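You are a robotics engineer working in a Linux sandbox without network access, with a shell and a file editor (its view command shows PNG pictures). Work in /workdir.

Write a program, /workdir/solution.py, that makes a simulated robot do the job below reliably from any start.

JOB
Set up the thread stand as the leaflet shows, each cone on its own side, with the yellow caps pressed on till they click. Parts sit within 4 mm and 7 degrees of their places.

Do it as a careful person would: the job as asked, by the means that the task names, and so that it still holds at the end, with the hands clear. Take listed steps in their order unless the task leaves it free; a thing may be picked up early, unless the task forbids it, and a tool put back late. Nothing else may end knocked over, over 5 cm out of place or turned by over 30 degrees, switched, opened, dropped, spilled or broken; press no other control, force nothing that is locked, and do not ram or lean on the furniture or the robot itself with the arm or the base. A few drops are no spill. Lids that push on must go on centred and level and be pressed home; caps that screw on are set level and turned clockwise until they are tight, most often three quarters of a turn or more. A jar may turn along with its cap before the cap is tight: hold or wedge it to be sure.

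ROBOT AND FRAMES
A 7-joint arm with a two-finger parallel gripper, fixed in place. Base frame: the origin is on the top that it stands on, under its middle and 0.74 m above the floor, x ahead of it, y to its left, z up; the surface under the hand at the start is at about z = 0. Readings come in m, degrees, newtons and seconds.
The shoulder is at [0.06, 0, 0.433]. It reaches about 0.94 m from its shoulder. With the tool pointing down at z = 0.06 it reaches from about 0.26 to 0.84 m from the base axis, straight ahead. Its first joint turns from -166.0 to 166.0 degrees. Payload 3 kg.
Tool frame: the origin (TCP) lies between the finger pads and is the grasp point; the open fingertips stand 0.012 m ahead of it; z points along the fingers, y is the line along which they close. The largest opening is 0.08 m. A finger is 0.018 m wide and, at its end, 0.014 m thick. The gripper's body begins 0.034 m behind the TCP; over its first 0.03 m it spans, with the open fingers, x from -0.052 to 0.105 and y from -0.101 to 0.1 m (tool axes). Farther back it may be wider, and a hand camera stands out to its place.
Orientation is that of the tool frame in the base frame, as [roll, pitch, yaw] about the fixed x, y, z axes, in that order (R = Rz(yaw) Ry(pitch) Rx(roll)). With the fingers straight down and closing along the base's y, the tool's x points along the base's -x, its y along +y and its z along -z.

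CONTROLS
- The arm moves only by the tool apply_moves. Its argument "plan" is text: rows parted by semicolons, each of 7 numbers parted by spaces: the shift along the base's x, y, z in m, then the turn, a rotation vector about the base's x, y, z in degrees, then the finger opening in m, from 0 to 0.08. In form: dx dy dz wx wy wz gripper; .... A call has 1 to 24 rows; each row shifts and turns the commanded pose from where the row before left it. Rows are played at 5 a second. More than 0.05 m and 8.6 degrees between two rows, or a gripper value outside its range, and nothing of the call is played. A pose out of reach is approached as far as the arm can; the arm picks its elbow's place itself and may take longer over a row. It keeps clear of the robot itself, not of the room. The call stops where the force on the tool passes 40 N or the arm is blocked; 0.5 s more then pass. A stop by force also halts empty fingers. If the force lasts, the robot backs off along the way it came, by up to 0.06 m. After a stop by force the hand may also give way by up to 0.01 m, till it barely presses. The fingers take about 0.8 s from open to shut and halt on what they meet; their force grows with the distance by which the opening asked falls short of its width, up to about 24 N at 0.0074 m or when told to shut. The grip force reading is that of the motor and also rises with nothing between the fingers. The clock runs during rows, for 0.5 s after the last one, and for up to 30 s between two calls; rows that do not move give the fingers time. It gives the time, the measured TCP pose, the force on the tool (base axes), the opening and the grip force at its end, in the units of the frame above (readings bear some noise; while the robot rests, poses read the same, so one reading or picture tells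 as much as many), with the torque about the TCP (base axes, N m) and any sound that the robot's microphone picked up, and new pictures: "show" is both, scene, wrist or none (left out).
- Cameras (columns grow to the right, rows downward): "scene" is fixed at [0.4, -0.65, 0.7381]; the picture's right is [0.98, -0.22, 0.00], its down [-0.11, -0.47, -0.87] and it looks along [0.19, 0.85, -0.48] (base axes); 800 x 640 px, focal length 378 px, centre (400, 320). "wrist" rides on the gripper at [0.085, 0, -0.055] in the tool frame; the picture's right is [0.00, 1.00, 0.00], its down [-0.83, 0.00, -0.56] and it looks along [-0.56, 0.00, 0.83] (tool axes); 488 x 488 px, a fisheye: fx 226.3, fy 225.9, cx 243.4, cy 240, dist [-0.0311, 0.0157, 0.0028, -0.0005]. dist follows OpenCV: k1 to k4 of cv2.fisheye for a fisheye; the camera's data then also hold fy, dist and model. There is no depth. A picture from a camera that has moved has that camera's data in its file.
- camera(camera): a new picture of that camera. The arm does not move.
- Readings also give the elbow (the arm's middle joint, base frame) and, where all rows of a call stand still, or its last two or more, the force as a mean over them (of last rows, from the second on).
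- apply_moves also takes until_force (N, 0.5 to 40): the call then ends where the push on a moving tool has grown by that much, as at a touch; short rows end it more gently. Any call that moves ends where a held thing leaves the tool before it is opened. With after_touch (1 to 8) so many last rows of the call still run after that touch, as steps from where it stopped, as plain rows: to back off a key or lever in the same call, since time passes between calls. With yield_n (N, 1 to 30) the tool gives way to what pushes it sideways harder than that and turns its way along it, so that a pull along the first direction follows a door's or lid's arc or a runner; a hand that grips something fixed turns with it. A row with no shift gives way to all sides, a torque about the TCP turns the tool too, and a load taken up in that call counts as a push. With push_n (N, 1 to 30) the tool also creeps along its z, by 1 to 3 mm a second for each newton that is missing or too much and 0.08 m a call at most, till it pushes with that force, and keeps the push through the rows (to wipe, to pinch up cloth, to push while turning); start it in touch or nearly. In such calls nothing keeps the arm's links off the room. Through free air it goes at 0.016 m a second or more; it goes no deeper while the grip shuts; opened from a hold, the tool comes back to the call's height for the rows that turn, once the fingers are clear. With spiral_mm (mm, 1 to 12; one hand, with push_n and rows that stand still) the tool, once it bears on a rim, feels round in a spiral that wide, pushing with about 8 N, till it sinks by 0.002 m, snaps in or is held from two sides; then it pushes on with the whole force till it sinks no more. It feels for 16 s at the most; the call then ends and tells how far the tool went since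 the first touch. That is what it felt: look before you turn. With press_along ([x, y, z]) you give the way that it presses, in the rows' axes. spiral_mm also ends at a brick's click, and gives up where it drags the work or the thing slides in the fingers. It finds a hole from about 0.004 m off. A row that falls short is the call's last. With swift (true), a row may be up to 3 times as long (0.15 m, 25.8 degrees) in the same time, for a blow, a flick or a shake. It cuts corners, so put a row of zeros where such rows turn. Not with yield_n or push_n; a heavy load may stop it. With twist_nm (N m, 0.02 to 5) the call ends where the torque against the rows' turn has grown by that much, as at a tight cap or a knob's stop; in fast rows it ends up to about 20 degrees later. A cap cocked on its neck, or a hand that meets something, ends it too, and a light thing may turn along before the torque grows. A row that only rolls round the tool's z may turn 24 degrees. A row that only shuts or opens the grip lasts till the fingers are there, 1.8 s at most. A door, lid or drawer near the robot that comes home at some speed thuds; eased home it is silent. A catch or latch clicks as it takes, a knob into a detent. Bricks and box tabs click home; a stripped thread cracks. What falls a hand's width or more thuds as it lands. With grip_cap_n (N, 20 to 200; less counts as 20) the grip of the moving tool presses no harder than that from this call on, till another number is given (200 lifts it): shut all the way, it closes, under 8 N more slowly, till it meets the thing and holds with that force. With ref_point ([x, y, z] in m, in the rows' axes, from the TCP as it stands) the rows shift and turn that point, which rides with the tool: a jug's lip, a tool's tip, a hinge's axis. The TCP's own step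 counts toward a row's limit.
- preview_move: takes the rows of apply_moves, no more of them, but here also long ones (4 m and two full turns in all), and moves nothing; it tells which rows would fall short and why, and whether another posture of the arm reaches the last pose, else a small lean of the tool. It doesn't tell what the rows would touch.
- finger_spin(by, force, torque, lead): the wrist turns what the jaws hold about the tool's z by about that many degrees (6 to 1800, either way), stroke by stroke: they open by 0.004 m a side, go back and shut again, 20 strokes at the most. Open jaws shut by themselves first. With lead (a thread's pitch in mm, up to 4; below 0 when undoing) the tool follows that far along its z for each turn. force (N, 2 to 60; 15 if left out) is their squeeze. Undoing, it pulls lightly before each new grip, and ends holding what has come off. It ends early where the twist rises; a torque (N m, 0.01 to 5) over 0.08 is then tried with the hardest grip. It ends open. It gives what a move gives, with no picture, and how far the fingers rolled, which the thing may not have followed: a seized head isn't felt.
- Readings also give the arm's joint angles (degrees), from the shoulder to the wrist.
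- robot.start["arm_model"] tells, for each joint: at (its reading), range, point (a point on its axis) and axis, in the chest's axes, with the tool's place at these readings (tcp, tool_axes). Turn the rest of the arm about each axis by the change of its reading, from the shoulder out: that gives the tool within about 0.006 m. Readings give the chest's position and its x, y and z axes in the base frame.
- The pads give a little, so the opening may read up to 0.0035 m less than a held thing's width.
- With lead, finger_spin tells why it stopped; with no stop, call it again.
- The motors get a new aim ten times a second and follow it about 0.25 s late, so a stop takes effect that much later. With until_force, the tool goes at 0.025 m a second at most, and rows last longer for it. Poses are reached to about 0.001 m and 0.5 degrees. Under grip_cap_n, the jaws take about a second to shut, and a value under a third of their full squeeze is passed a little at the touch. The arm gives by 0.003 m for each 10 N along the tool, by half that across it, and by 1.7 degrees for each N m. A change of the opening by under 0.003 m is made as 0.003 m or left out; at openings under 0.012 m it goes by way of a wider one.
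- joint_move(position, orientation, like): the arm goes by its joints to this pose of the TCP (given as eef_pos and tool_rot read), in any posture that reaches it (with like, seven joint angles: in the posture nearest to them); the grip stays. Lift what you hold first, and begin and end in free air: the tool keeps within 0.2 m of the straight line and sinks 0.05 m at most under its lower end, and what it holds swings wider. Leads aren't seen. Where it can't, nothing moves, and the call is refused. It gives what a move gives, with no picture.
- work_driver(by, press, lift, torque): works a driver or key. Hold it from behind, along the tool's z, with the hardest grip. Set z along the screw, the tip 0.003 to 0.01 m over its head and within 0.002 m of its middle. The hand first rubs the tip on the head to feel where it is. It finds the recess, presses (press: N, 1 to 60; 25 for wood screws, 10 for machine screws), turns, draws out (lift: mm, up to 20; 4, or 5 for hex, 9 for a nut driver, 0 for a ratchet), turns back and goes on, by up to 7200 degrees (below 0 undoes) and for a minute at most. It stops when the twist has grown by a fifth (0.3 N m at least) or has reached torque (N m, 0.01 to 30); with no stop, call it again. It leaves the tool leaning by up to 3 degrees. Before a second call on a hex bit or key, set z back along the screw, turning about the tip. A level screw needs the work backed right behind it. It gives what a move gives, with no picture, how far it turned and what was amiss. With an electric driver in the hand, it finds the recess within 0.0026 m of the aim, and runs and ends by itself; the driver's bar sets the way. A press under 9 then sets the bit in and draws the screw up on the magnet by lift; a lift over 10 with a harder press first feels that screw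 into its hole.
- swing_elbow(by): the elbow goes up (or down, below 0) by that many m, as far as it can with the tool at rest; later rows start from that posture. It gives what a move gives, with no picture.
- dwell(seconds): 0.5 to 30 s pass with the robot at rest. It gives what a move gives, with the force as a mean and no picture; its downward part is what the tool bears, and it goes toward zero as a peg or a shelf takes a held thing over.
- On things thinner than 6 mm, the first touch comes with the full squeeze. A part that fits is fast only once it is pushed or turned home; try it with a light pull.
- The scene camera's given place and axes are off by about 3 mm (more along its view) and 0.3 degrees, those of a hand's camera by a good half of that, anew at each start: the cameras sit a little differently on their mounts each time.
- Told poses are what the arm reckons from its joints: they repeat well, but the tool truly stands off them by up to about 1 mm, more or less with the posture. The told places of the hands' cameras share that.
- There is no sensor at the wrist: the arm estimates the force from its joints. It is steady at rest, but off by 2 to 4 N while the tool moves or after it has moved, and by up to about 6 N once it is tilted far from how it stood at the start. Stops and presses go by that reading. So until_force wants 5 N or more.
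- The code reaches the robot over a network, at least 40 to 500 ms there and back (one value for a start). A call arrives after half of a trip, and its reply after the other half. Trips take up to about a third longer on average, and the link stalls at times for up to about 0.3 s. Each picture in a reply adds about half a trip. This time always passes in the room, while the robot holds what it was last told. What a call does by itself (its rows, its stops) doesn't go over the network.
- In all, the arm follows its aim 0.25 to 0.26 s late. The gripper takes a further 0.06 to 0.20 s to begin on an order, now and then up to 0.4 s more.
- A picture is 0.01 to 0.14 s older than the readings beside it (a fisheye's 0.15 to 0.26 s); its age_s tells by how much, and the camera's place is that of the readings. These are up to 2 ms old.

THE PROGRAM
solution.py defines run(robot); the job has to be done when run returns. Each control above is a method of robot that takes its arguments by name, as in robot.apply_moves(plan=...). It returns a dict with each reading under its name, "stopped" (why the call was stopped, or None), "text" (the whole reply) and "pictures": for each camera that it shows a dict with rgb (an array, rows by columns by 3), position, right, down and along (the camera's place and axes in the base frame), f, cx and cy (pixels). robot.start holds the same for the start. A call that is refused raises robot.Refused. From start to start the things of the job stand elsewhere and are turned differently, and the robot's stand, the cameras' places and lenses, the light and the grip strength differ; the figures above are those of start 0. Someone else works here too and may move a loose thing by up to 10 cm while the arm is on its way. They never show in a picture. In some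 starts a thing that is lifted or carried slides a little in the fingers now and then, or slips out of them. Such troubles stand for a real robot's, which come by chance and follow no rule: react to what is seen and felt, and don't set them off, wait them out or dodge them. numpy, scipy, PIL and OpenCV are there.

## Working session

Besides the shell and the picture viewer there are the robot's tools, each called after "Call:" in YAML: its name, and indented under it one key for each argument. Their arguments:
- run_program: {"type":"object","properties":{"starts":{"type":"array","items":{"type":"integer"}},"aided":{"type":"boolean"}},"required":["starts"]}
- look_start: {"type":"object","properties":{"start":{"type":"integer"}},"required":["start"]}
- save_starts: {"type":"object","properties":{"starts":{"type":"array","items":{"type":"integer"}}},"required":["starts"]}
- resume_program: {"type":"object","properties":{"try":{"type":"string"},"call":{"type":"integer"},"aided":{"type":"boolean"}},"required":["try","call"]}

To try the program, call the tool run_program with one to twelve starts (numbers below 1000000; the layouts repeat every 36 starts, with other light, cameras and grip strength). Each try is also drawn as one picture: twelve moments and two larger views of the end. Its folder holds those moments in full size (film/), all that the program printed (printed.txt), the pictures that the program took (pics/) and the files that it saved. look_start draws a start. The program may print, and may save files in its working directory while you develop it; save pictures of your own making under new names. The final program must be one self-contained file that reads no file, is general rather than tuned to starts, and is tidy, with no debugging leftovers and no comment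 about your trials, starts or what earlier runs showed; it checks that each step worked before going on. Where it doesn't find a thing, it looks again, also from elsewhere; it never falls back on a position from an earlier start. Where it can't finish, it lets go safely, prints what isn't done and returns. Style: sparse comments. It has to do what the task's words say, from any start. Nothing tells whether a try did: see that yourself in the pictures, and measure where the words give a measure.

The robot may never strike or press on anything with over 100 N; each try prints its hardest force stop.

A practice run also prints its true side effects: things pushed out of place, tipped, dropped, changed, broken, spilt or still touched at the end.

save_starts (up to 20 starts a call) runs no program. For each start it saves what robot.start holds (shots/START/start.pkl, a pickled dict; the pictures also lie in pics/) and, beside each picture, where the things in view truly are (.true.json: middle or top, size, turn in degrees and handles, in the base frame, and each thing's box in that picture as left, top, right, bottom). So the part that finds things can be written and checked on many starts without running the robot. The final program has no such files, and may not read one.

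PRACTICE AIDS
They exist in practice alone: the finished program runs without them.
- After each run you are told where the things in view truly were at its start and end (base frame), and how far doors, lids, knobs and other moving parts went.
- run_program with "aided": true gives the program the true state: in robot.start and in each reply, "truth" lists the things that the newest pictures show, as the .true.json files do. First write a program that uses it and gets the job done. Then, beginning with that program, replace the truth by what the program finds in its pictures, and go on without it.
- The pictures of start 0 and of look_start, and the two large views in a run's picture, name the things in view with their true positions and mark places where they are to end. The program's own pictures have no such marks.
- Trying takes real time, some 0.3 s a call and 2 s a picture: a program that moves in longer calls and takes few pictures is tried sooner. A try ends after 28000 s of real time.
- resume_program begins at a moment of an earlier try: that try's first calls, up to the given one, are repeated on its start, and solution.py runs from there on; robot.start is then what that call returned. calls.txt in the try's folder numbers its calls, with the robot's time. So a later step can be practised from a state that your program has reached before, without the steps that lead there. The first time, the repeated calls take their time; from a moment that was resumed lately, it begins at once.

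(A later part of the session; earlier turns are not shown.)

```bash
cd /workdir && ls && wc -l src/*.py && cat src/a_arm.py src/b_shapes.py
```

```text
__pycache__
build.py
cam0.py
dev.py
devhook.py
lib0.py
pics
runs
shots
solution.py
src
start0
tmp
  191 src/a_arm.py
  180 src/b_shapes.py
  353 src/c_vision.py
  132 src/d_motion.py
  185 src/e_scene.py
  362 src/f_job.py
 1403 total
import numpy as np
import cv2
from scipy.spatial.transform import Rotation

MM = 0.001
EX, EY, UP = np.eye(3)
DOWN = np.diag([-1.0, 1.0, -1.0])


# ---------------------------------------------------------------- geometry

def rot(axis, degrees):
    """Rotation matrices about axis 0, 1 or 2."""
    a = np.radians(degrees)
    m = np.zeros(np.shape(a) + (3, 3))
    i, j = (axis + 1) % 3, (axis + 2) % 3
    m[..., axis, axis] = 1
    m[..., i, i] = m[..., j, j] = np.cos(a)
    m[..., j, i] = np.sin(a)
    m[..., i, j] = -np.sin(a)
    return m


def turn(vector):
    return Rotation.from_rotvec(vector).as_matrix()


def turn_between(start, end):
    return Rotation.from_matrix(end @ np.swapaxes(start, -1, -2)).as_rotvec()


def norm(v):
    return np.linalg.norm(v, axis=-1)


def unit(v):
    return v / (norm(v)[..., None] + 1e-12)


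def heading(v):
    return np.degrees(np.arctan2(v[..., 1], v[..., 0]))


def wrap(angle, period=360.0):
    return (angle + period / 2) % period - period / 2


def grid(*axes):
    return np.stack(np.meshgrid(*axes, indexing="ij"), -1).reshape(-1, len(axes))


def span(low, high, step):
    return np.linspace(low, high, int(np.ceil(abs(high - low) / step - 1e-9)) + 1)


# ---------------------------------------------------------------- the arm's model

SHOULDER = np.array([0.06, 0.0, 0.433])
LIMITS = np.array([[-164, 164], [-99, 99], [-164, 164], [29, 174], [-164, 164], [-33, 179], [-209, 119.0]])
JOINT_AXES = (2, 1, 2, 1, 2, 1, 2)
LINKS = {2: [0.0825, 0, 0.316], 3: [-0.0825, 0, 0.384], 5: [-0.088, 0, 0.207]}
HAND_BOXES = MM * np.array([
    [[-24, -103, -65], [24, 103, -35]], [[-31, -106, -108], [31, 106, -65]],
    [[-54, -18, -90], [-30, 18, -47]], [[72, -15, -90], [114, 15, -52]],
    [[28, -7, -105], [80, 7, -72]], [[-50, -85, -175], [50, 85, -108]]])
FINGER_BOXES = MM * np.array([[[-10, 0, -12], [10, 17, 12]], [[-11, 3, -36], [11, 28, -12]]])
STAND = np.concatenate([
    grid(span(-0.2, 0.145, 0.015), [-0.13, 0.215], [0.08, 0.1]),
    grid([0.145], span(-0.13, 0.215, 0.012), [0.08, 0.1]),
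    grid(span(-0.1, 0.13, 0.03), span(-0.11, 0.2, 0.03), [0.1]),
    grid([-0.14], [0.15, 0.19], span(0.1, 1.0, 0.04))])


def forward(q):
    """TCP, tool axes, and each joint's point and frame, for postures q in degrees."""
    frame = np.broadcast_to(np.eye(3), q.shape[:-1] + (3, 3))
    at = np.broadcast_to(SHOULDER, q.shape[:-1] + (3,))
    points, frames = [], []
    for i, axis in enumerate(JOINT_AXES):
        frame = frame @ rot(axis, q[..., i])
        points.append(at)
        frames.append(frame)
        if i in LINKS:
            at = at + frame @ LINKS[i]
    return at, frame, np.stack(points, -2), np.stack(frames, -3)


def inverse(p, R, seeds, rounds=30):
    """Postures near the seeds that reach the poses, and which of them do."""
    q = np.array(seeds, float)
    for left in range(rounds, -1, -1):
        at, frame, points, frames = forward(q)
        error = np.concatenate([p - at, 0.3 * turn_between(frame, R)], -1)
        if not left or norm(error).max() < 1e-4:
            break
        axes = np.stack([frames[:, i, :, a] for i, a in enumerate(JOINT_AXES)], 1)
        J = np.concatenate([np.cross(axes, at[:, None] - points), 0.3 * axes], -1)
        room = np.minimum(q - LIMITS[:, 0], LIMITS[:, 1] - q)
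        weighted = J * np.clip(room / 25, 0.05, 1)[..., None]
        damping = (1e-5 + 0.03 * norm(error))[:, None, None] * np.eye(6)
        step = weighted @ np.linalg.solve(np.swapaxes(J, 1, 2) @ weighted + damping, error[..., None])
        q = np.clip(q + np.degrees(step[..., 0]), LIMITS[:, 0], LIMITS[:, 1])
    return q, norm(error) < 4e-4


def seed_postures(p, R, swivel):
    """Rough postures for the poses, the elbow swung sideways by swivel degrees."""
    wrist = p - 0.207 * R[:, :, 2] - SHOULDER
    wrist[:, :2] -= 0.06 * unit(wrist[:, :2])
    reach = np.clip(norm(wrist), 0.22, 0.7)
    bend = 26.8 + np.degrees(np.arccos((reach ** 2 - 0.2609) / 0.2565))
    local = np.array(LINKS[2]) + rot(1, bend) @ LINKS[3]
    pitch = np.degrees(np.arccos(unit(wrist)[:, 2]) - np.arctan2(local[:, 0], local[:, 2]))
    upper = turn(unit(wrist) * np.radians(swivel)) @ rot(2, heading(wrist)) @ rot(1, pitch)
    side = np.where(pitch < 0, -1.0, 1.0) if swivel == 0 else np.ones(len(p))
    q1 = heading(upper[:, :, 2] * side[:, None])
    side = np.where(abs(wrap(q1 - heading(wrist))) > 100, -side, side)
    q1 = heading(upper[:, :, 2] * side[:, None])
    q2 = side * np.degrees(np.arccos(np.clip(upper[:, 2, 2], -1, 1)))
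    q3 = heading((np.swapaxes(rot(2, q1) @ rot(1, q2), 1, 2) @ upper)[:, :, 0])
    hand = np.swapaxes(upper @ rot(1, bend), 1, 2) @ R
    q5 = heading(hand[:, :, 2])
    q5 = np.where((abs(q5) > 100) & (hand[:, 2, 2] > 0.85), wrap(q5 + 180), q5)
    hand = np.swapaxes(rot(2, q5), 1, 2) @ hand
    q6 = np.degrees(np.arctan2(hand[:, 0, 2], hand[:, 2, 2]))
    q7 = wrap(heading((np.swapaxes(rot(1, q6), 1, 2) @ hand)[:, :, 0]) + 45) - 45
    return np.clip(np.stack([q1, q2, q3, bend, q5, q6, q7], 1), LIMITS[:, 0] + 5, LIMITS[:, 1] - 5)


def hand_boxes(opening):
    finger = FINGER_BOXES + [0, opening / 2, 0]
    other = finger * [1, -1, 1]
    other[:, :, 1] = other[:, ::-1, 1]
    return np.concatenate([HAND_BOXES, finger, other])


def box_corners(boxes):
    return np.concatenate([grid(*box.T) for box in boxes])


def hand_clearance(p, R, boxes, points):
    """Least distance from boxes in the tool frame to the points and the table, for each pose."""
    gap = (p[:, 2] + (R[:, 2] @ box_corners(boxes).T).min(1)).astype(np.float32)
    gap += 0.006
    near = (points > p.min(0) - 0.22).all(1) & (points < p.max(0) + 0.22).all(1)
    if near.any():
        local = ((points[near] - p[:, None]) @ R).astype(np.float32).transpose(2, 0, 1).copy()
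        for low, high in boxes.astype(np.float32):
            d = [np.maximum(low[i] - local[i], local[i] - high[i]) for i in range(3)]
            outside = np.sqrt(sum(np.maximum(v, 0) ** 2 for v in d))
            inside = np.minimum(np.maximum(np.maximum(d[0], d[1]), d[2]), 0)
            gap = np.minimum(gap, (outside + inside).min(1))
    return gap


def arm_clearance(q, points):
    """Least distances of the arm's links to the points, and of the hand and wrist to the arm itself."""
    p, R, at, frames = forward(q)
    elbow, wrist, side, forearm = at[:, 3], at[:, 4], frames[:, 4, :, 1], frames[:, 4, :, 2]
    balls = [(p - 0.17 * R[:, :, 2], 0.05), (p - 0.24 * R[:, :, 2], 0.05), (wrist, 0.058),
             (wrist + 0.075 * side, 0.055), (wrist - 0.1 * forearm + 0.075 * side, 0.045),
             (wrist - 0.2 * forearm + 0.03 * side, 0.06), (wrist - 0.3 * forearm, 0.068), (elbow, 0.11)]
    centres = np.stack([c for c, _ in balls], 1)
    radii = np.array([r for _, r in balls])
    flat = centres.reshape(-1, 3)
    high = points[points[:, 2] > flat[:, 2].min() - 0.15]
    squares = (flat ** 2).sum(1)[:, None] + (high ** 2).sum(1) - 2 * flat @ high.T
    room = np.sqrt(np.maximum(squares.min(1, initial=1.0), 0)).reshape(len(q), -1)
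    room = (np.minimum(room, centres[:, :, 2]) - radii).min(1)

    corners = p[:, None] + box_corners(HAND_BOXES) @ np.swapaxes(R, 1, 2)
    probes = np.concatenate([centres[:, :5], corners, p[:, None]], 1)
    sizes = np.concatenate([radii[:5], np.zeros(corners.shape[1]), [0.02]])
    own = np.full(len(q), 1.0)
    across = frames[:, 1, :, 1] * 0.07
    for a, b, radius in ((SHOULDER - 0.3 * UP + 0 * p, SHOULDER + 0 * p, 0.075),
                         (SHOULDER - across, SHOULDER + across, 0.065),
                         (SHOULDER + 0 * p, SHOULDER + 0.2 * frames[:, 1, :, 2], 0.065)):
        d = (b - a)[:, None]
        t = np.clip(((probes - a[:, None]) * d).sum(-1) / (d ** 2).sum(-1), 0, 1)
        own = np.minimum(own, (norm(probes - a[:, None] - t[..., None] * d) - sizes).min(1) - radius)
    return room, own


def posture_cost(q, points):
    room, own = arm_clearance(q, points)
    slack = np.minimum(q - LIMITS[:, 0], LIMITS[:, 1] - q)
    cost = (np.maximum(1 - slack / 18, 0) ** 2).sum(1) * 3
    cost += 4 * np.maximum(1 - room / 0.04, 0) ** 2 + 4 * np.maximum(1 - own / 0.04, 0) ** 2
    cost += 0.5 * (q[:, 4] / 90) ** 2 + 0.3 * (q[:, 2] / 90) ** 2 + 0.1 * ((q[:, 6] + 45) / 150) ** 2
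    return np.where((room < 0.005) | (own < 0.005), np.inf, cost)


# ---------------------------------------------------------------- the things' shapes (mm; origin under the middle)

COLOURS = ("table", "red", "blue", "yellow", "green", "tan", "white", "dark", "grey", "hole", "card", "steel", "hand")
TABLE, RED, BLUE, YELLOW, GREEN, TAN, WHITE, DARK, GREY, HOLE, CARD, STEEL, HAND = range(len(COLOURS))


def disc(radius, n=32):
    a = np.arange(n) * 2 * np.pi / n
    return radius * 2 / (1 + np.cos(np.pi / n)) * np.stack([np.cos(a), np.sin(a)], 1)


def rectangle(width, depth, corner=0.0):
    signs = np.array([[1, 1], [-1, 1], [-1, -1], [1, -1.0]])
    if not corner:
        return signs * [width / 2, depth / 2]
    a = np.radians(90 * np.arange(4)[:, None] + np.linspace(0, 90, 6))
    arcs = corner * np.stack([np.cos(a), np.sin(a)], -1)
    return (arcs + (signs * [width / 2 - corner, depth / 2 - corner])[:, None]).reshape(-1, 2)


class Solid:
    """A convex prism or frustum, with points along its edges."""

    def __init__(self, colour, outline, z0, z1, taper=1.0, at=(0, 0, 0), R=np.eye(3), mark=False, step=4.0):
        self.colour, self.mark = colour, mark
        at = np.append(at, 0)[:3]
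        low, high = (MM * (np.column_stack([outline * k, np.full(len(outline), z)]) @ R.T + at)
                     for k, z in ((1, z0), (taper, z1)))
        sides = unit(np.cross(np.roll(low, -1, 0) - low, high - low))
        axis = R[:, 2]
        self.normals = np.vstack([sides, axis, -axis])
        self.offsets = (self.normals * np.vstack([low, high[0], low[0]])).sum(1)
        self.corners = np.vstack([low, high])
        self.centre = self.corners.mean(0)
        self.radius = norm(self.corners - self.centre).max()
        edges = []
        for i, side in enumerate(sides):
            j = (i + 1) % len(sides)
            edges.append((high[i], high[j], side, axis))
            if not mark:
                edges += [(low[i], low[j], side, -axis), (low[j], high[j], side, sides[j])]
        rows = []
        for a, b, n1, n2 in edges:
            count = max(1, int(round(norm(b - a) / (step * MM))))
            rows += [np.r_[a + (b - a) * (k + 0.5) / count, unit(b - a), n1, n2, norm(b - a) / count]
                     for k in range(count)]
        self.edges = np.array(rows)

    def entry(self, origin, rays, shrink=0.0):
        """How far each ray goes before it enters, infinite for a miss."""
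        slope = rays @ self.normals.T
        slope[abs(slope) < 1e-9] = 1e-9
        t = (self.offsets - shrink - self.normals @ origin) / slope
        near = np.where(slope < 0, t, 0).max(1)
        return np.where(near < np.where(slope > 0, t, np.inf).min(1), near, np.inf)


class Shape:
    def __init__(self, solids, symmetry, extra=None):
        self.solids, self.symmetry = solids, symmetry
        self.colour = solids[0].colour
        self.edges = np.vstack([s.edges for s in solids])
        self.owner = np.concatenate([np.full(len(s.edges), i) for i, s in enumerate(solids)])
        self.corners = np.vstack([s.corners for s in solids])
        self.box = np.array([self.corners.min(0), self.corners.max(0)])
        self.centre = self.box.mean(0)
        self.radius = norm(self.corners - self.centre).max()
        self.height = self.corners[:, 2].max()
        points = np.vstack([self.corners, self.edges[:, :3]] + ([] if extra is None else [extra]))
        self.points = points[np.unique(np.floor(points / 0.008), axis=0, return_index=True)[1]]


def mark(colour, outline, z, at=(0, 0), R=np.eye(3)):
    return Solid(colour, outline, z - 0.5, z + 0.05, at=at, R=R, mark=True, step=2.5)


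def cone_shape(colour):
    return Shape([Solid(colour, disc(26), 3, 74, 0.75), Solid(colour, disc(25), 0, 3, 1.04),
                  Solid(colour, disc(19.5), 74, 76, 0.95), Solid(TAN, disc(11.3), 76, 80),
                  mark(HOLE, disc(6.8, 16), 80), mark(HOLE, disc(13), 0, R=rot(0, 180))], 0)


def guide_shape():
    solids = [Solid(GREEN, rectangle(19.5, 19.5), 0, 17, step=2.5), mark(HOLE, rectangle(8.6, 8.6), 17)]
    for side in (-1, 1):
        eye = np.array([55.0 * side, -56.0])
        solids += [Solid(GREEN, rectangle(62, 7), 0, 6, at=0.52 * eye, R=rot(2, heading(eye))),
                   Solid(WHITE, disc(8, 16), 0, 6, at=eye)]
    return Shape(solids, 360)


def tray_shape(colour, extra=()):
    solids = [Solid(colour, rectangle(220, 240, 10), 0, 4, step=10)]
    for angle, reach, length in ((0, 120, 204), (90, 110, 224), (180, 120, 204), (270, 110, 224)):
        R = rot(2, angle)
        solids.append(Solid(colour, rectangle(length, 3), 4, 14, at=R @ [0, reach - 1.5, 0], R=R, step=8))
    return Shape(solids + list(extra), 360 if extra else 180)


ROUND_SOCKETS = np.array([[-55.0, -18, 28], [55, -18, 28]])
SQUARE_SOCKET = np.array([0.0, 38, 36])
ROUND_SLEEVES = np.array([[-70.0, 70, 28], [0, 70, 28]])
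SQUARE_SLEEVE = np.array([70.0, 70, 28])
LEAFLET_LEAN = rot(0, 60)
SHAPES = {
    "spindle": Shape([Solid(STEEL, disc(6, 20), 0, 113), Solid(STEEL, disc(4, 12), 113, 124, step=2.5),
                      Solid(STEEL, disc(4, 12), 124, 125, 0.78)], 0),
    "holder": Shape([Solid(WHITE, disc(28), 1, 10), Solid(WHITE, disc(27), 0, 1, 28 / 27),
                     Solid(WHITE, disc(12.5, 24), 10, 28, 0.73),
                     mark(HOLE, disc(6.5, 16), 28), mark(HOLE, disc(6.5, 16), 0, R=rot(0, 180))], 0),
    "red cone": cone_shape(RED),
    "blue cone": cone_shape(BLUE),
    "cap": Shape([Solid(YELLOW, disc(12), 1, 13.5, 1.06), Solid(YELLOW, disc(12.8), 13.5, 17),
                  Solid(YELLOW, disc(10), 0, 1, 1.2),
                  mark(HOLE, disc(4.2, 12), 0, R=rot(0, 180))], 0),
    "mast": Shape([Solid(STEEL, rectangle(12, 12), 0, 155), Solid(STEEL, rectangle(8, 8), 155, 173, step=2)], 90),
    "guide": guide_shape(),
    "foot": Shape(
        [Solid(DARK, rectangle(200, 120, 20), 0, 8, step=6)]
        + [Solid(DARK, disc(15, 24), 8, s[2], at=s[:2]) for s in ROUND_SOCKETS]
        + [mark(HOLE, disc(6.8, 20), s[2], s[:2]) for s in ROUND_SOCKETS]
        + [Solid(DARK, rectangle(24, 24), 8, 36, at=SQUARE_SOCKET[:2]),
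           mark(HOLE, rectangle(13, 13), 36, SQUARE_SOCKET[:2])], 360),
    "spindle tray": tray_shape(TAN, [Solid(TAN, disc(11, 20), 4, 28, at=s[:2]) for s in ROUND_SLEEVES]
                               + [Solid(TAN, rectangle(22, 22), 4, 28, at=SQUARE_SLEEVE[:2])]),
    "cone tray": tray_shape(GREY),
    "leaflet": Shape([Solid(CARD, rectangle(420, 300), -2, 0, at=(0, -20, 134), R=LEAFLET_LEAN, step=12),
                      Solid(CARD, rectangle(420, 190), 0, 2, at=(0, 1), step=20)], 360,
                     MM * (grid(span(-210, 210, 18), span(-148, 148, 18), [0]) @ LEAFLET_LEAN.T + [0, -20, 134])),
}


class Thing:
    def __init__(self, kind, p, R):
        self.kind, self.shape = kind, SHAPES[kind]
        self.p, self.R = np.array(p, float), np.array(R, float)
        self.base, self.fitted, self.doubt = None, False, 0

    def at(self, local):
        return self.p + np.asarray(local) @ self.R.T

    def copy(self):
        return Thing(self.kind, self.p, self.R)

    def out_of(self, p, R):
        """The thing, given in the frame at p and R, in the base frame."""
        return Thing(self.kind, p + R @ self.p, R @ self.R)

    def within(self, p, R):
        return Thing(self.kind, (self.p - p) @ R, R.T @ self.R)

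    @property
    def middle(self):
        return self.at(self.shape.centre)

    @property
    def top(self):
        return self.at(self.shape.height * UP)

    @property
    def lean(self):
        return np.degrees(np.arccos(np.clip(self.R[2, 2], -1, 1)))

    def trace(self, origin, rays, shrink=0.0):
        """Distance to the first hit along each ray, and the colour there."""
        depth, colour = np.full(len(rays), np.inf), np.zeros(len(rays), int)
        origin, rays = (origin - self.p) @ self.R, rays @ self.R
        for solid in [self.shape] + self.shape.solids:
            to = solid.centre - origin
            near = np.nonzero(to @ to - np.maximum(rays @ to, 0) ** 2 < solid.radius ** 2)[0]
            if solid is self.shape:
                if not len(near):
                    break
            elif len(near):
                t = solid.entry(origin, rays[near], shrink)
                first = t < depth[near]
                depth[near[first]], colour[near[first]] = t[first], solid.colour
        return depth, colour
```

```bash
cd /workdir && cat src/c_vision.py src/d_motion.py
```

```text
# ---------------------------------------------------------------- pictures

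INF = 9.0
# Bounds on log(R/G), log(B/G) and log brightness against the table top, and their softness.
COLOUR_BOUNDS = {
    TABLE: ((-0.08, 0.055), (-0.08, 0.055), (-INF, INF), 0.03),
    RED: ((0.62, INF), (-0.3, INF), (-INF, INF), 0.2),
    BLUE: ((-INF, 0.05), (0.33, INF), (-INF, INF), 0.15),
    YELLOW: ((0.0, 0.65), (-INF, -0.48), (-0.9, INF), 0.15),
    GREEN: ((-INF, -0.11), (-INF, -0.05), (-INF, INF), 0.08),
    TAN: ((0.15, 0.7), (-0.7, -0.07), (-0.7, INF), 0.06),
    WHITE: ((0.06, 0.2), (-0.04, 0.14), (0.0, INF), 0.05),
    DARK: ((0.05, 0.2), (0.035, 0.2), (-1.5, 0.05), 0.04),
    GREY: ((0.05, 0.19), (0.045, 0.2), (-0.3, 0.7), 0.04),
    HOLE: ((-INF, INF), (-INF, INF), (-INF, -0.7), 0.3),
    CARD: ((0.07, 0.24), (-0.1, 0.09), (0.05, INF), 0.05),
}
TABLE_AGAINST_HAND = np.exp([-0.144, 0, -0.066])


def sample(image, uv):
    flat = uv.reshape(-1, 2).astype(np.float32)
    count = len(flat)
    flat = np.pad(flat, ((0, 256 - count % 256), (0, 0))).reshape(-1, 256, 2)
    values = cv2.remap(image, flat, None, cv2.INTER_LINEAR, borderMode=cv2.BORDER_REPLICATE)
    return values.reshape((-1,) + image.shape[2:])[:count].reshape(uv.shape[:-1] + image.shape[2:])


def table_colour(rgb, guess):
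    """The table top's colour in a wrist picture; it serves as the white balance."""
    if guess is None:
        guess = np.median(rgb[420:470, 190:300].reshape(-1, 3), 0) * TABLE_AGAINST_HAND
        guess *= 110 / guess[1]
    pixels = rgb[10:300:2, 60:430:2].reshape(-1, 3)
    pixels = pixels[(pixels[:, 1] > 25) & (pixels[:, 1] < 200)]
    for reach in (0.07, 0.05, 0.04):
        ratio = np.log((pixels + 8) / (guess + 8))
        alike = norm(ratio[:, [0, 2]] - ratio[:, 1:2]) < reach
        if alike.sum() > 1200:
            guess = np.median(pixels[alike], 0)
    return guess


class Mount:
    """The wrist camera's place and axes in the tool frame as told, and their error."""

    def __init__(self, picture, p, R):
        u, _, v = np.linalg.svd(np.array([picture["right"], picture["down"], picture["along"]], float))
        self.place, self.axes, self.error = (np.array(picture["position"]) - p) @ R, u @ v @ R, np.zeros(6)


class View:
    """A wrist picture with its camera's model."""

    def __init__(self, picture, p, R, opening, mount, balance):
        self.tool_p, self.tool_R, self.mount = p, R, mount
        self.f = np.array([picture["f"], picture["fy"]])
        self.c = np.array([picture["cx"], picture["cy"]])
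        self.k = np.append(np.array(picture["dist"])[::-1], 1)
        self.rgb = cv2.GaussianBlur(picture["rgb"].astype(np.float32), (0, 0), 0.6)
        self.balance = table_colour(self.rgb, balance)
        ratio = np.log((self.rgb + 8) / (self.balance + 8).astype(np.float32))
        self.features = ratio[..., 0] - ratio[..., 1], ratio[..., 2] - ratio[..., 1], ratio[..., 1]
        self.members, self.tensor = {}, None
        self.hand = Thing("cap", p, R)
        self.hand.shape = Shape([Solid(HAND, rectangle(*(b - a)[:2]), a[2], b[2], at=(a + b)[:2] / 2, step=500)
                                 for a, b in hand_boxes(opening)[[0, 1, 6, 7, 8, 9]] / MM], 360)
        self.carried = []

    @property
    def origin(self):
        return self.tool_p + self.tool_R @ (self.mount.place + self.mount.error[:3])

    @property
    def axes(self):
        return self.mount.axes @ (self.tool_R @ turn(self.mount.error[3:])).T

    def project(self, points):
        q = (points - self.origin) @ self.axes.T
        r = np.hypot(q[..., 0], q[..., 1]) + 1e-12
        angle = np.minimum(np.arctan2(r, q[..., 2]), 1.5)
        return q[..., :2] * (angle * np.polyval(self.k, angle ** 2) / r)[..., None] * self.f + self.c

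    def rays(self, uv):
        m = (uv - self.c) / self.f
        r = norm(m) + 1e-12
        angle = r
        for _ in range(5):
            angle = r / np.polyval(self.k, angle ** 2)
        return np.concatenate([m * (np.sin(angle) / r)[..., None], np.cos(angle)[..., None]], -1) @ self.axes

    def on_level(self, uv, z):
        rays = self.rays(uv)
        return self.origin + rays * ((z - self.origin[2]) / np.minimum(rays[..., 2], -1e-3))[..., None]

    def shows(self, uv):
        return (norm(uv - self.c) < 240) & (uv.min(-1) > 4) & (uv[..., 0] < self.rgb.shape[1] - 5)

    def member(self, colour):
        """How well each pixel fits a colour, from 0 to 1."""
        if colour not in self.members:
            *bounds, soft = COLOUR_BOUNDS[colour]
            self.members[colour] = np.prod([
                np.clip(np.minimum(f - low, high - f) / width + 0.5, 0, 1)
                for f, (low, high), width in zip(self.features, bounds, (soft, soft, 0.3))], 0)
        return self.members[colour]

    def edginess(self, uv, normal):
        """How clearly an edge runs through the pixels, across the normals."""
        if self.tensor is None:
            gx, gy = (cv2.Sobel(self.rgb, -1, i, 1 - i) / 8 for i in (1, 0))
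            tensor = np.stack([(gx * gx).sum(2), (gx * gy).sum(2), (gy * gy).sum(2)], -1)
            self.tensor = cv2.GaussianBlur(tensor, (0, 0), 0.9)
        xx, xy, yy = np.moveaxis(sample(self.tensor, uv), -1, 0)
        across = xx * normal[..., 0] ** 2 + 2 * xy * normal[..., 0] * normal[..., 1] + yy * normal[..., 1] ** 2
        return np.maximum(across - 3 * (xx + yy - across), 0) / (xx + yy + 25)


class Outline:
    """The edges of a thing that a view should show, given what else is there."""

    def __init__(self, thing, view, others):
        edges, solids, owner = thing.shape.edges, thing.shape.solids, thing.shape.owner
        to_eye = (view.origin - thing.p) @ thing.R - edges[:, :3]
        n1, n2 = edges[:, 6:9], edges[:, 9:12]
        front1, front2 = (n1 * to_eye).sum(1) > 0, (n2 * to_eye).sum(1) > 0
        is_mark = np.array([s.mark for s in solids])[owner]
        rim = np.where(is_mark, front2, front1 != front2)
        index = np.nonzero(rim | (front1 & front2 & ((n1 * n2).sum(1) < 0.7)))[0]
        total = edges[index, 12].sum()
        index = index[view.shows(view.project(thing.at(edges[index, :3])))]
        rays = unit(-to_eye[index]) @ thing.R.T
        distance = norm(to_eye[index])
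        seen = thing.trace(view.origin, rays, 0.3 * MM)[0] > distance
        others = [t for t in others if t is not thing] + [view.hand] + view.carried
        for other in others:
            seen &= other.trace(view.origin, rays, (0.8 if other.kind in FLOORS else -1.2) * MM)[0] > distance
        index, rays, distance = index[seen], rays[seen], distance[seen]

        self.view, self.index, self.local = view, index, edges[index, :3]
        self.share = edges[index, 12].sum() / max(total, 1e-9)
        points, along = thing.at(self.local), edges[index, 3:6] @ thing.R.T
        outward = unit(np.cross(along, rays))
        facing = np.where(is_mark[index, None], n1[index], n1[index] + n2[index]) @ thing.R.T
        outward *= np.where((outward * facing).sum(1) < 0, -1, 1)[:, None]
        uv = view.project(points)
        tangent = view.project(points + along * MM) - uv
        self.normal = unit(tangent)[:, ::-1] * [1, -1]
        self.normal *= np.where((self.normal * (view.project(points + outward * MM) - uv)).sum(1) < 0, -1, 1)[:, None]

        past = unit(points + outward * (1.5 * distance / view.f[0])[:, None] - view.origin)
        depth, beyond = np.full(len(index), np.inf), np.full(len(index), TABLE)
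        for other in [thing] + others:
            d, colour = other.trace(view.origin, past)
            beyond, depth = np.where(d < depth, colour, beyond), np.minimum(d, depth)
        self.colour = np.array([s.colour for s in solids], int)[owner[index]]
        self.rim = rim[index] & (beyond != self.colour)
        self.weight = np.minimum(norm(tangent) * edges[index, 12] / MM / 2, 1.5) * np.where(self.rim, 1, 0.4)

    def contrast(self, uv, gap):
        """How well the colours on both sides of the edges fit; uv has the edges on its first axis."""
        normal = self.normal.reshape((len(uv),) + (1,) * (uv.ndim - 2) + (2,))
        inside, outside = np.ones(uv.shape[:-1]), np.zeros(uv.shape[:-1])
        for colour in np.unique(self.colour[self.colour != STEEL]):
            mine = self.colour == colour
            inside[mine] = sample(self.view.member(colour), uv[mine] - gap * normal[mine])
            mine &= self.rim
            outside[mine] = sample(self.view.member(colour), uv[mine] + gap * normal[mine])
        return inside, outside

    def candidates(self, thing, reach):
        """Offsets along the normals at which the picture has edges, and their strengths."""
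        uv = self.view.project(thing.at(self.local))
        steps = np.arange(-reach - 1, reach + 1.1, 0.5)
        line = uv[:, None] + steps[:, None] * self.normal[:, None]
        side = (self.normal[:, ::-1] * [0.7, -0.7])[:, None]
        profile = (sample(self.view.rgb, line + side) + sample(self.view.rgb, line - side)) / 2
        slope = norm(profile[:, 2:] - profile[:, :-2])
        before, here, after = slope[:, :-2], slope[:, 1:-1], slope[:, 2:]
        offsets = steps[2:-2] + 0.25 * (before - after) / np.minimum(before + after - 2 * here, -1e-6)
        floor = 3 + 0.03 * profile[:, 2:-2].mean(-1)
        inside, outside = self.contrast(line[:, 2:-2], 1.5)
        strength = here ** 2 / (here ** 2 + floor ** 2) * (0.2 + 0.8 * inside) * (1 - 0.8 * outside)
        strength *= np.sqrt(here / (cv2.dilate(here, np.ones((1, 11))) + 1e-6))
        peak = (here >= before) & (here > after)
        return uv, np.where(peak, offsets, 0), strength * peak


# ---------------------------------------------------------------- fitting shapes to pictures

def spread(x=0.0, y=0.0, z=0.0, rx=0.0, ry=0.0, rz=0.0):
    """How far a pose may be off, in mm and degrees."""
    return np.r_[np.array([x, y, z]) * MM, np.radians([rx, ry, rz])]


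def edge_terms(thing, view, others, reach, axes, pivot):
    """Edge candidates around a thing's outline, and how the outline moves with the thing and with the camera."""
    outline = Outline(thing, view, others)
    if not len(outline.index):
        return None
    uv, offsets, strengths = outline.candidates(thing, np.ceil(reach * 1.5))
    points = thing.at(outline.local)
    g = np.stack([((view.project(points + 1e-4 * e) - uv) * outline.normal).sum(1) for e in np.eye(3)], 1) / 1e-4
    of_thing = np.column_stack([g @ axes, np.cross(points - pivot, g) @ axes, outline.rim])
    of_camera = -np.column_stack([g @ view.tool_R, np.cross(points - view.origin, g) @ view.tool_R])
    return of_thing, of_camera, offsets, strengths, outline.weight


def robust_step(J, offsets, strengths, weights, reach, spent):
    """The step, in standard deviations, that best lays the outlines on the candidates."""
    step = np.zeros(J.shape[1])
    for width in np.r_[np.geomspace(reach, 0.7, 7), 0.7, 0.7]:
        odds = strengths * np.exp(-0.5 * ((offsets - (J @ step)[:, None]) / width) ** 2)
        mass = odds.sum(1)
        target = (odds * offsets).sum(1) / (mass + 1e-9)
        w = weights * mass / (mass + 0.3) / max(width, 1.0) ** 2
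        step = np.linalg.solve(J.T @ (J * w[:, None]) + np.eye(len(step)), J.T @ (w * target) - spent)
    return step


def nudge(thing, step, axes, pivot):
    swing = turn(axes @ step[3:6])
    thing.p, thing.R = pivot + swing @ (thing.p - pivot) + axes @ step[:3], swing @ thing.R


def fit(thing, views, others, sigma, reach=4.0, axes=np.eye(3), pivot=None, rounds=2):
    """Move the thing till its edges lie on those of the pictures."""
    pivot = thing.p if pivot is None else pivot
    scale, spent = np.r_[sigma, 0.4], np.zeros(7)
    for _ in range(rounds):
        terms = [t for t in (edge_terms(thing, view, others, reach, axes, pivot) for view in views) if t]
        if not terms:
            return
        J, _, *edges = map(np.concatenate, zip(*terms))
        step = robust_step(J * scale, *edges, reach, spent)
        spent[:6] += step[:6]
        nudge(thing, step * scale, axes, pivot)
        pivot = pivot + axes @ (step * scale)[:3]
        reach = max(reach / 2, 1.5)


def calibrate(mount, sightings, others):
    """Fit the camera's mount along with the places of things, each seen in several views."""
    count = len(sightings)
    scale = np.concatenate([np.r_[spread(5, 5, 0.3, 0, 0, 2 * bool(t.shape.symmetry)), 0.4] for t, _ in sightings]
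                           + [spread(2, 2, 2, 0.2, 0.2, 0.2)])
    spent = np.r_[np.zeros(7 * count), mount.error / scale[-6:]]
    for reach in (5, 3, 1.5):
        rows = []
        for i, (thing, views) in enumerate(sightings):
            for terms in filter(None, (edge_terms(thing, v, others, reach, np.eye(3), thing.middle) for v in views)):
                J = np.zeros((len(terms[0]), len(scale)))
                J[:, 7 * i:7 * i + 7], J[:, -6:] = terms[:2]
                rows.append((J * scale,) + terms[2:])
        step = robust_step(*map(np.concatenate, zip(*rows)), reach, spent)
        spent += step * (np.arange(len(step)) % 7 < 6)
        step *= scale
        for i, (thing, _) in enumerate(sightings):
            nudge(thing, step[7 * i:], np.eye(3), thing.middle)
        mount.error += step[-6:]


def agreement(thing, views, others):
    """How well the pictures bear out the thing's pose (0 to 1), and how much of it they show."""
    score, weight, share = 0.0, 1e-9, 0.0
    for view in views:
        outline = Outline(thing, view, others)
        if outline.share > 0.1:
            uv, offsets, strengths = outline.candidates(thing, 2)
            edge = (strengths * np.exp(-0.5 * (offsets / 1.1) ** 2)).max(1)
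            inside, outside = outline.contrast(uv, 2.0)
            edge = np.sqrt(edge * view.edginess(uv, outline.normal))
            colour = np.where(outline.colour == STEEL, edge, inside * (1 - outside))
            w = outline.weight * np.where(outline.rim, 1, 0.3)
            score += (w * (edge + colour) / 2).sum()
            weight += w.sum()
            share = max(share, outline.share)
    return score / weight, share


def sweep(thing, views, others, shifts, blur, along=None):
    """Rough agreement of the thing at each of the shifts; if along is given, by the edges across it."""
    score, weight = np.zeros(len(shifts)), np.full(len(shifts), 1e-9)
    for view in views:
        outline = Outline(thing, view, others)
        w = outline.weight * outline.rim
        if along is not None:
            points = thing.at(outline.local)
            w = w * (unit(view.project(points + MM * along) - view.project(points)) * outline.normal).sum(1) ** 2
        if np.count_nonzero(w) < 8:
            continue
        w = np.cumsum(w)
        keep = np.searchsorted(w, np.linspace(0.01, 0.99, 56) * w[-1])
        outline.colour, outline.rim, outline.normal = outline.colour[keep], outline.rim[keep], outline.normal[keep]
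        uv = view.project(thing.at(outline.local[keep])[:, None] + shifts)
        if thing.shape.colour == STEEL:
            value = view.edginess(uv, outline.normal[:, None])
        else:
            gap = max(1.5, 0.7 * blur * view.f[0] / norm(thing.middle - view.origin))
            inside, outside = outline.contrast(uv, gap)
            value = inside * (1 - outside)
        shown = view.shows(uv) * w[-1]
        score += (value * shown).sum(0)
        weight += shown.sum(0) + 3 * w[-1]
    return score / weight


def settle(thing, views, others, radius, step, yaws=(0,), keep=1):
    """The best poses of a thing that is slid and turned on its support, with their agreements."""
    offsets = span(-radius, radius, step)
    shifts = grid(offsets, offsets, [0])
    found = []
    for yaw in yaws:
        trial = Thing(thing.kind, thing.p, rot(2, yaw) @ thing.R)
        trial.p += thing.middle - trial.middle
        scores = sweep(trial, views, others, shifts, step)
        trial.p += shifts[scores.argmax()]
        found.append((scores.max(), trial))
    results = []
    for _, trial in sorted(found, key=lambda f: -f[0])[:keep]:
        turns = 0 if trial.shape.symmetry == 0 and abs(trial.R[2, 2]) > 0.99 else 8
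        pixels = max(step * v.f[0] / norm(trial.middle - v.origin) for v in views)
        fit(trial, views, others, spread(10, 10, rz=turns), np.clip(pixels, 2.5, 6), pivot=trial.middle, rounds=3)
        results.append((agreement(trial, views, others)[0], trial))
    return sorted(results, key=lambda f: -f[0])


def blobs(kind, view, others):
    """Places where a patch of the kind's colour and size shows that no known thing accounts for."""
    shape = SHAPES[kind]
    mask = cv2.GaussianBlur(view.member(shape.colour), (0, 0), 1.5 if shape.radius > 0.1 else 0.5) > 0.5
    if shape.colour in (GREEN, CARD):
        mask = cv2.morphologyEx(mask.astype(np.uint8), cv2.MORPH_CLOSE, np.ones((3, 3))) > 0
    uv = np.argwhere(mask)[:, ::-1].astype(float)
    level = shape.centre[2] + 0.002
    points = view.on_level(uv, level)
    free = view.shows(uv) & (norm(points - SHOULDER) < 1.15)
    free &= (points[:, 0] > 0.15) | (points[:, 1] > 0.22) | (points[:, 1] < -0.135)
    rays = view.rays(uv)
    for other in [view.hand] + view.carried + [t for t in others if t.shape.colour in (shape.colour, CARD)]:
        free &= np.isinf(other.trace(view.origin, rays, -4 * MM)[0])
    mask[mask] = free
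    points = points[free]
    labels = cv2.connectedComponents(mask.astype(np.uint8))[1][mask]
    areas = (norm(points - view.origin) / view.f[0]) ** 2 / np.maximum(-rays[free, 2], 0.3)
    extent = np.sort(np.ptp(shape.corners, axis=0))
    expected = 0.0012 if kind == "guide" else extent[1] * extent[2]
    sizes = np.bincount(labels, areas, 1) / expected
    plausible = np.nonzero((sizes > 0.15) & (sizes < 4))[0]
    return [np.average(points[labels == i], 0, areas[labels == i])
            for i in sorted(plausible, key=lambda i: abs(np.log(sizes[i])))[:4]]


# ---------------------------------------------------------------- moving

CAMERA = np.array([0.085, 0.0, -0.055])
SWIVELS = (0, 30, -30, 60, -60)


class Trouble(Exception):
    """A step went wrong, and the scene needs a new look."""


def tool_axes(yaw, tilt):
    return rot(2, yaw) @ rot(1, tilt) @ DOWN


def way_out(R):
    """The direction in which an empty hand leaves a grasp."""
    return unit(UP - R[..., 2])


def best_postures(p, R, points, near):
    """The best posture for each pose, and its cost."""
    n = len(SWIVELS)
    seeds = np.concatenate([seed_postures(p, R, swivel) for swivel in SWIVELS])
    q, reached = inverse(np.tile(p, (n, 1)), np.tile(R, (n, 1, 1)), seeds)
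    cost = np.where(reached, posture_cost(q, points), np.inf) + norm(q - near) / 600
    best = cost.reshape(n, -1).argmin(0) * len(p) + np.arange(len(p))
    return q[best], cost[best]


def rate_strokes(p, R, strokes, gap, boxes, points, near):
    """Costs of straight strokes from poses with the given gaps, and the postures at their far ends."""
    for part in (0.3, 0.6, 1.0):
        gap = np.minimum(gap, hand_clearance(p + part * strokes, R, boxes, points))
    cost, postures = np.full(len(p), np.inf), np.zeros((len(p), 7))
    free = np.nonzero(gap > 0.002)[0]
    if len(free):
        low, low_cost = best_postures(p[free], R[free], points, near)
        postures[free], reached = inverse(p[free] + strokes[free], R[free], low)
        high_cost = np.where(reached, posture_cost(postures[free], points), np.inf)
        cost[free] = low_cost + high_cost / 2 + 5 * np.maximum(1 - gap[free] / 0.02, 0) ** 2
    return cost, postures


def route(start, goal, opening, load, points, margin=0.03):
    """Postures by which the arm and its load get to the goal clear of the points, or None."""
    boxes = hand_boxes(opening)

    def gaps(q):
        p, R = forward(q)[:2]
        gap = np.minimum(hand_clearance(p, R, boxes, points), np.minimum(*arm_clearance(q, points)) + 0.01)
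        if load:
            gap = np.minimum(gap, hand_clearance(p + R @ load.p, R @ load.R, load.shape.box[None], points))
        return gap, p

    end_gaps, ends = gaps(np.array([start, goal]))

    def clear(a, b):
        gap, p = gaps(a + span(0, 1, 2 / max(abs(b - a).max(), 2))[:, None] * (b - a))
        aside = norm((p[:, None] - ends) * [1, 1, 0])
        return (gap > np.minimum((np.minimum(end_gaps - 0.004, 0.7 * end_gaps) + 4 * margin * aside).min(1), margin)).all()

    def raised(q):
        p, R = forward(q)[:2]
        out = (p - SHOULDER) * [1, 1, 0]
        inward = unit(out) * np.clip((0.47 - norm(out)) / 0.2, -1, 1)
        shifts = np.array([rise * (UP + pull * inward) for rise in (0.04, 0.08, 0.14, 0.22, 0.3) for pull in (0, 0.6)])
        found, reached = inverse(p + shifts, np.tile(R, (len(shifts), 1, 1)), np.tile(q, (len(shifts), 1)))
        return [(norm(shift), [via]) for shift, via in zip(shifts[reached], found[reached])]

    if clear(start, goal):
        return [goal]
    ups, downs = ([(0, [])] + [(cost, via) for cost, via in raised(q) if clear(q, via[0])] for q in (start, goal))
    pairs = sorted(((a + b, up, down) for a, up in ups for b, down in downs), key=lambda pair: pair[0])
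    for _, up, down in pairs[1:]:
        if clear((up + [start])[0], (down + [goal])[0]):
            return up + down + [goal]
    for _, up, down in pairs[::4]:
        a, b = (up + [start])[0], (down + [goal])[0]
        for _, via in raised((a + b) / 2)[1::2]:
            if clear(a, via[0]) and clear(via[0], b):
                return up + via + down + [goal]
    return route(start, goal, opening, load, points, margin / 2) if margin > 0.01 else None


class Arm:
    def __init__(self, robot):
        self.robot, self.opening, self.clicks = robot, 0.08, 0
        self.read(robot.start)
        self.aim = self.p, self.R

    def read(self, reply):
        self.p = np.array(reply["eef_pos"], float)
        self.R = Rotation.from_euler("xyz", reply["tool_rot"], degrees=True).as_matrix()
        self.q = np.array(reply["joint angles"], float)
        self.width, self.force = reply["grip_width"], np.array(reply["ft_force"], float)
        self.clicks += any(word in reply.get("text", "") for word in ("snap", "click"))
        dev.reply(reply)  # dev
        return not reply.get("stopped")

    def slide(self, p, R=None, step=0.03, **options):
        """Move the tool straight to a pose; tells whether it got there."""
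        R = self.aim[1] if R is None else R
        shift, swing = p - self.aim[0], np.degrees(turn_between(self.aim[1], R))
        rows = int(np.clip(np.ceil(max(norm(shift) / step, norm(swing) / 6)), 1, 24))
        row = " ".join(f"{v:.6f}" for v in np.r_[shift / rows, swing / rows, self.opening])
        arrived = self.read(self.robot.apply_moves(plan="; ".join([row] * rows), **options))
        self.aim = (p, R) if arrived else (self.p, self.R)
        return arrived

    def shift(self, by, **options):
        return self.slide(self.aim[0] + by, **options)

    def grip(self, opening):
        self.opening = min(opening, 0.08)
        self.shift(np.zeros(3))

    def swing(self, q):
        p, R = forward(q)[:2]
        angles = Rotation.from_matrix(R).as_euler("xyz", degrees=True)
        try:
            arrived = self.read(self.robot.joint_move(position=p.tolist(), orientation=angles.tolist(), like=q.tolist()))
        except self.robot.Refused as refusal:
            raise Trouble(f"the arm refused a move ({refusal})")
        self.aim = (p, R) if arrived else (self.p, self.R)
        return arrived

    def picture(self):
        reply = self.robot.apply_moves(plan=f"0 0 0 0 0 0 {self.opening:.6f}", show="wrist")
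        self.read(reply)
        return reply["pictures"]["wrist"]
```

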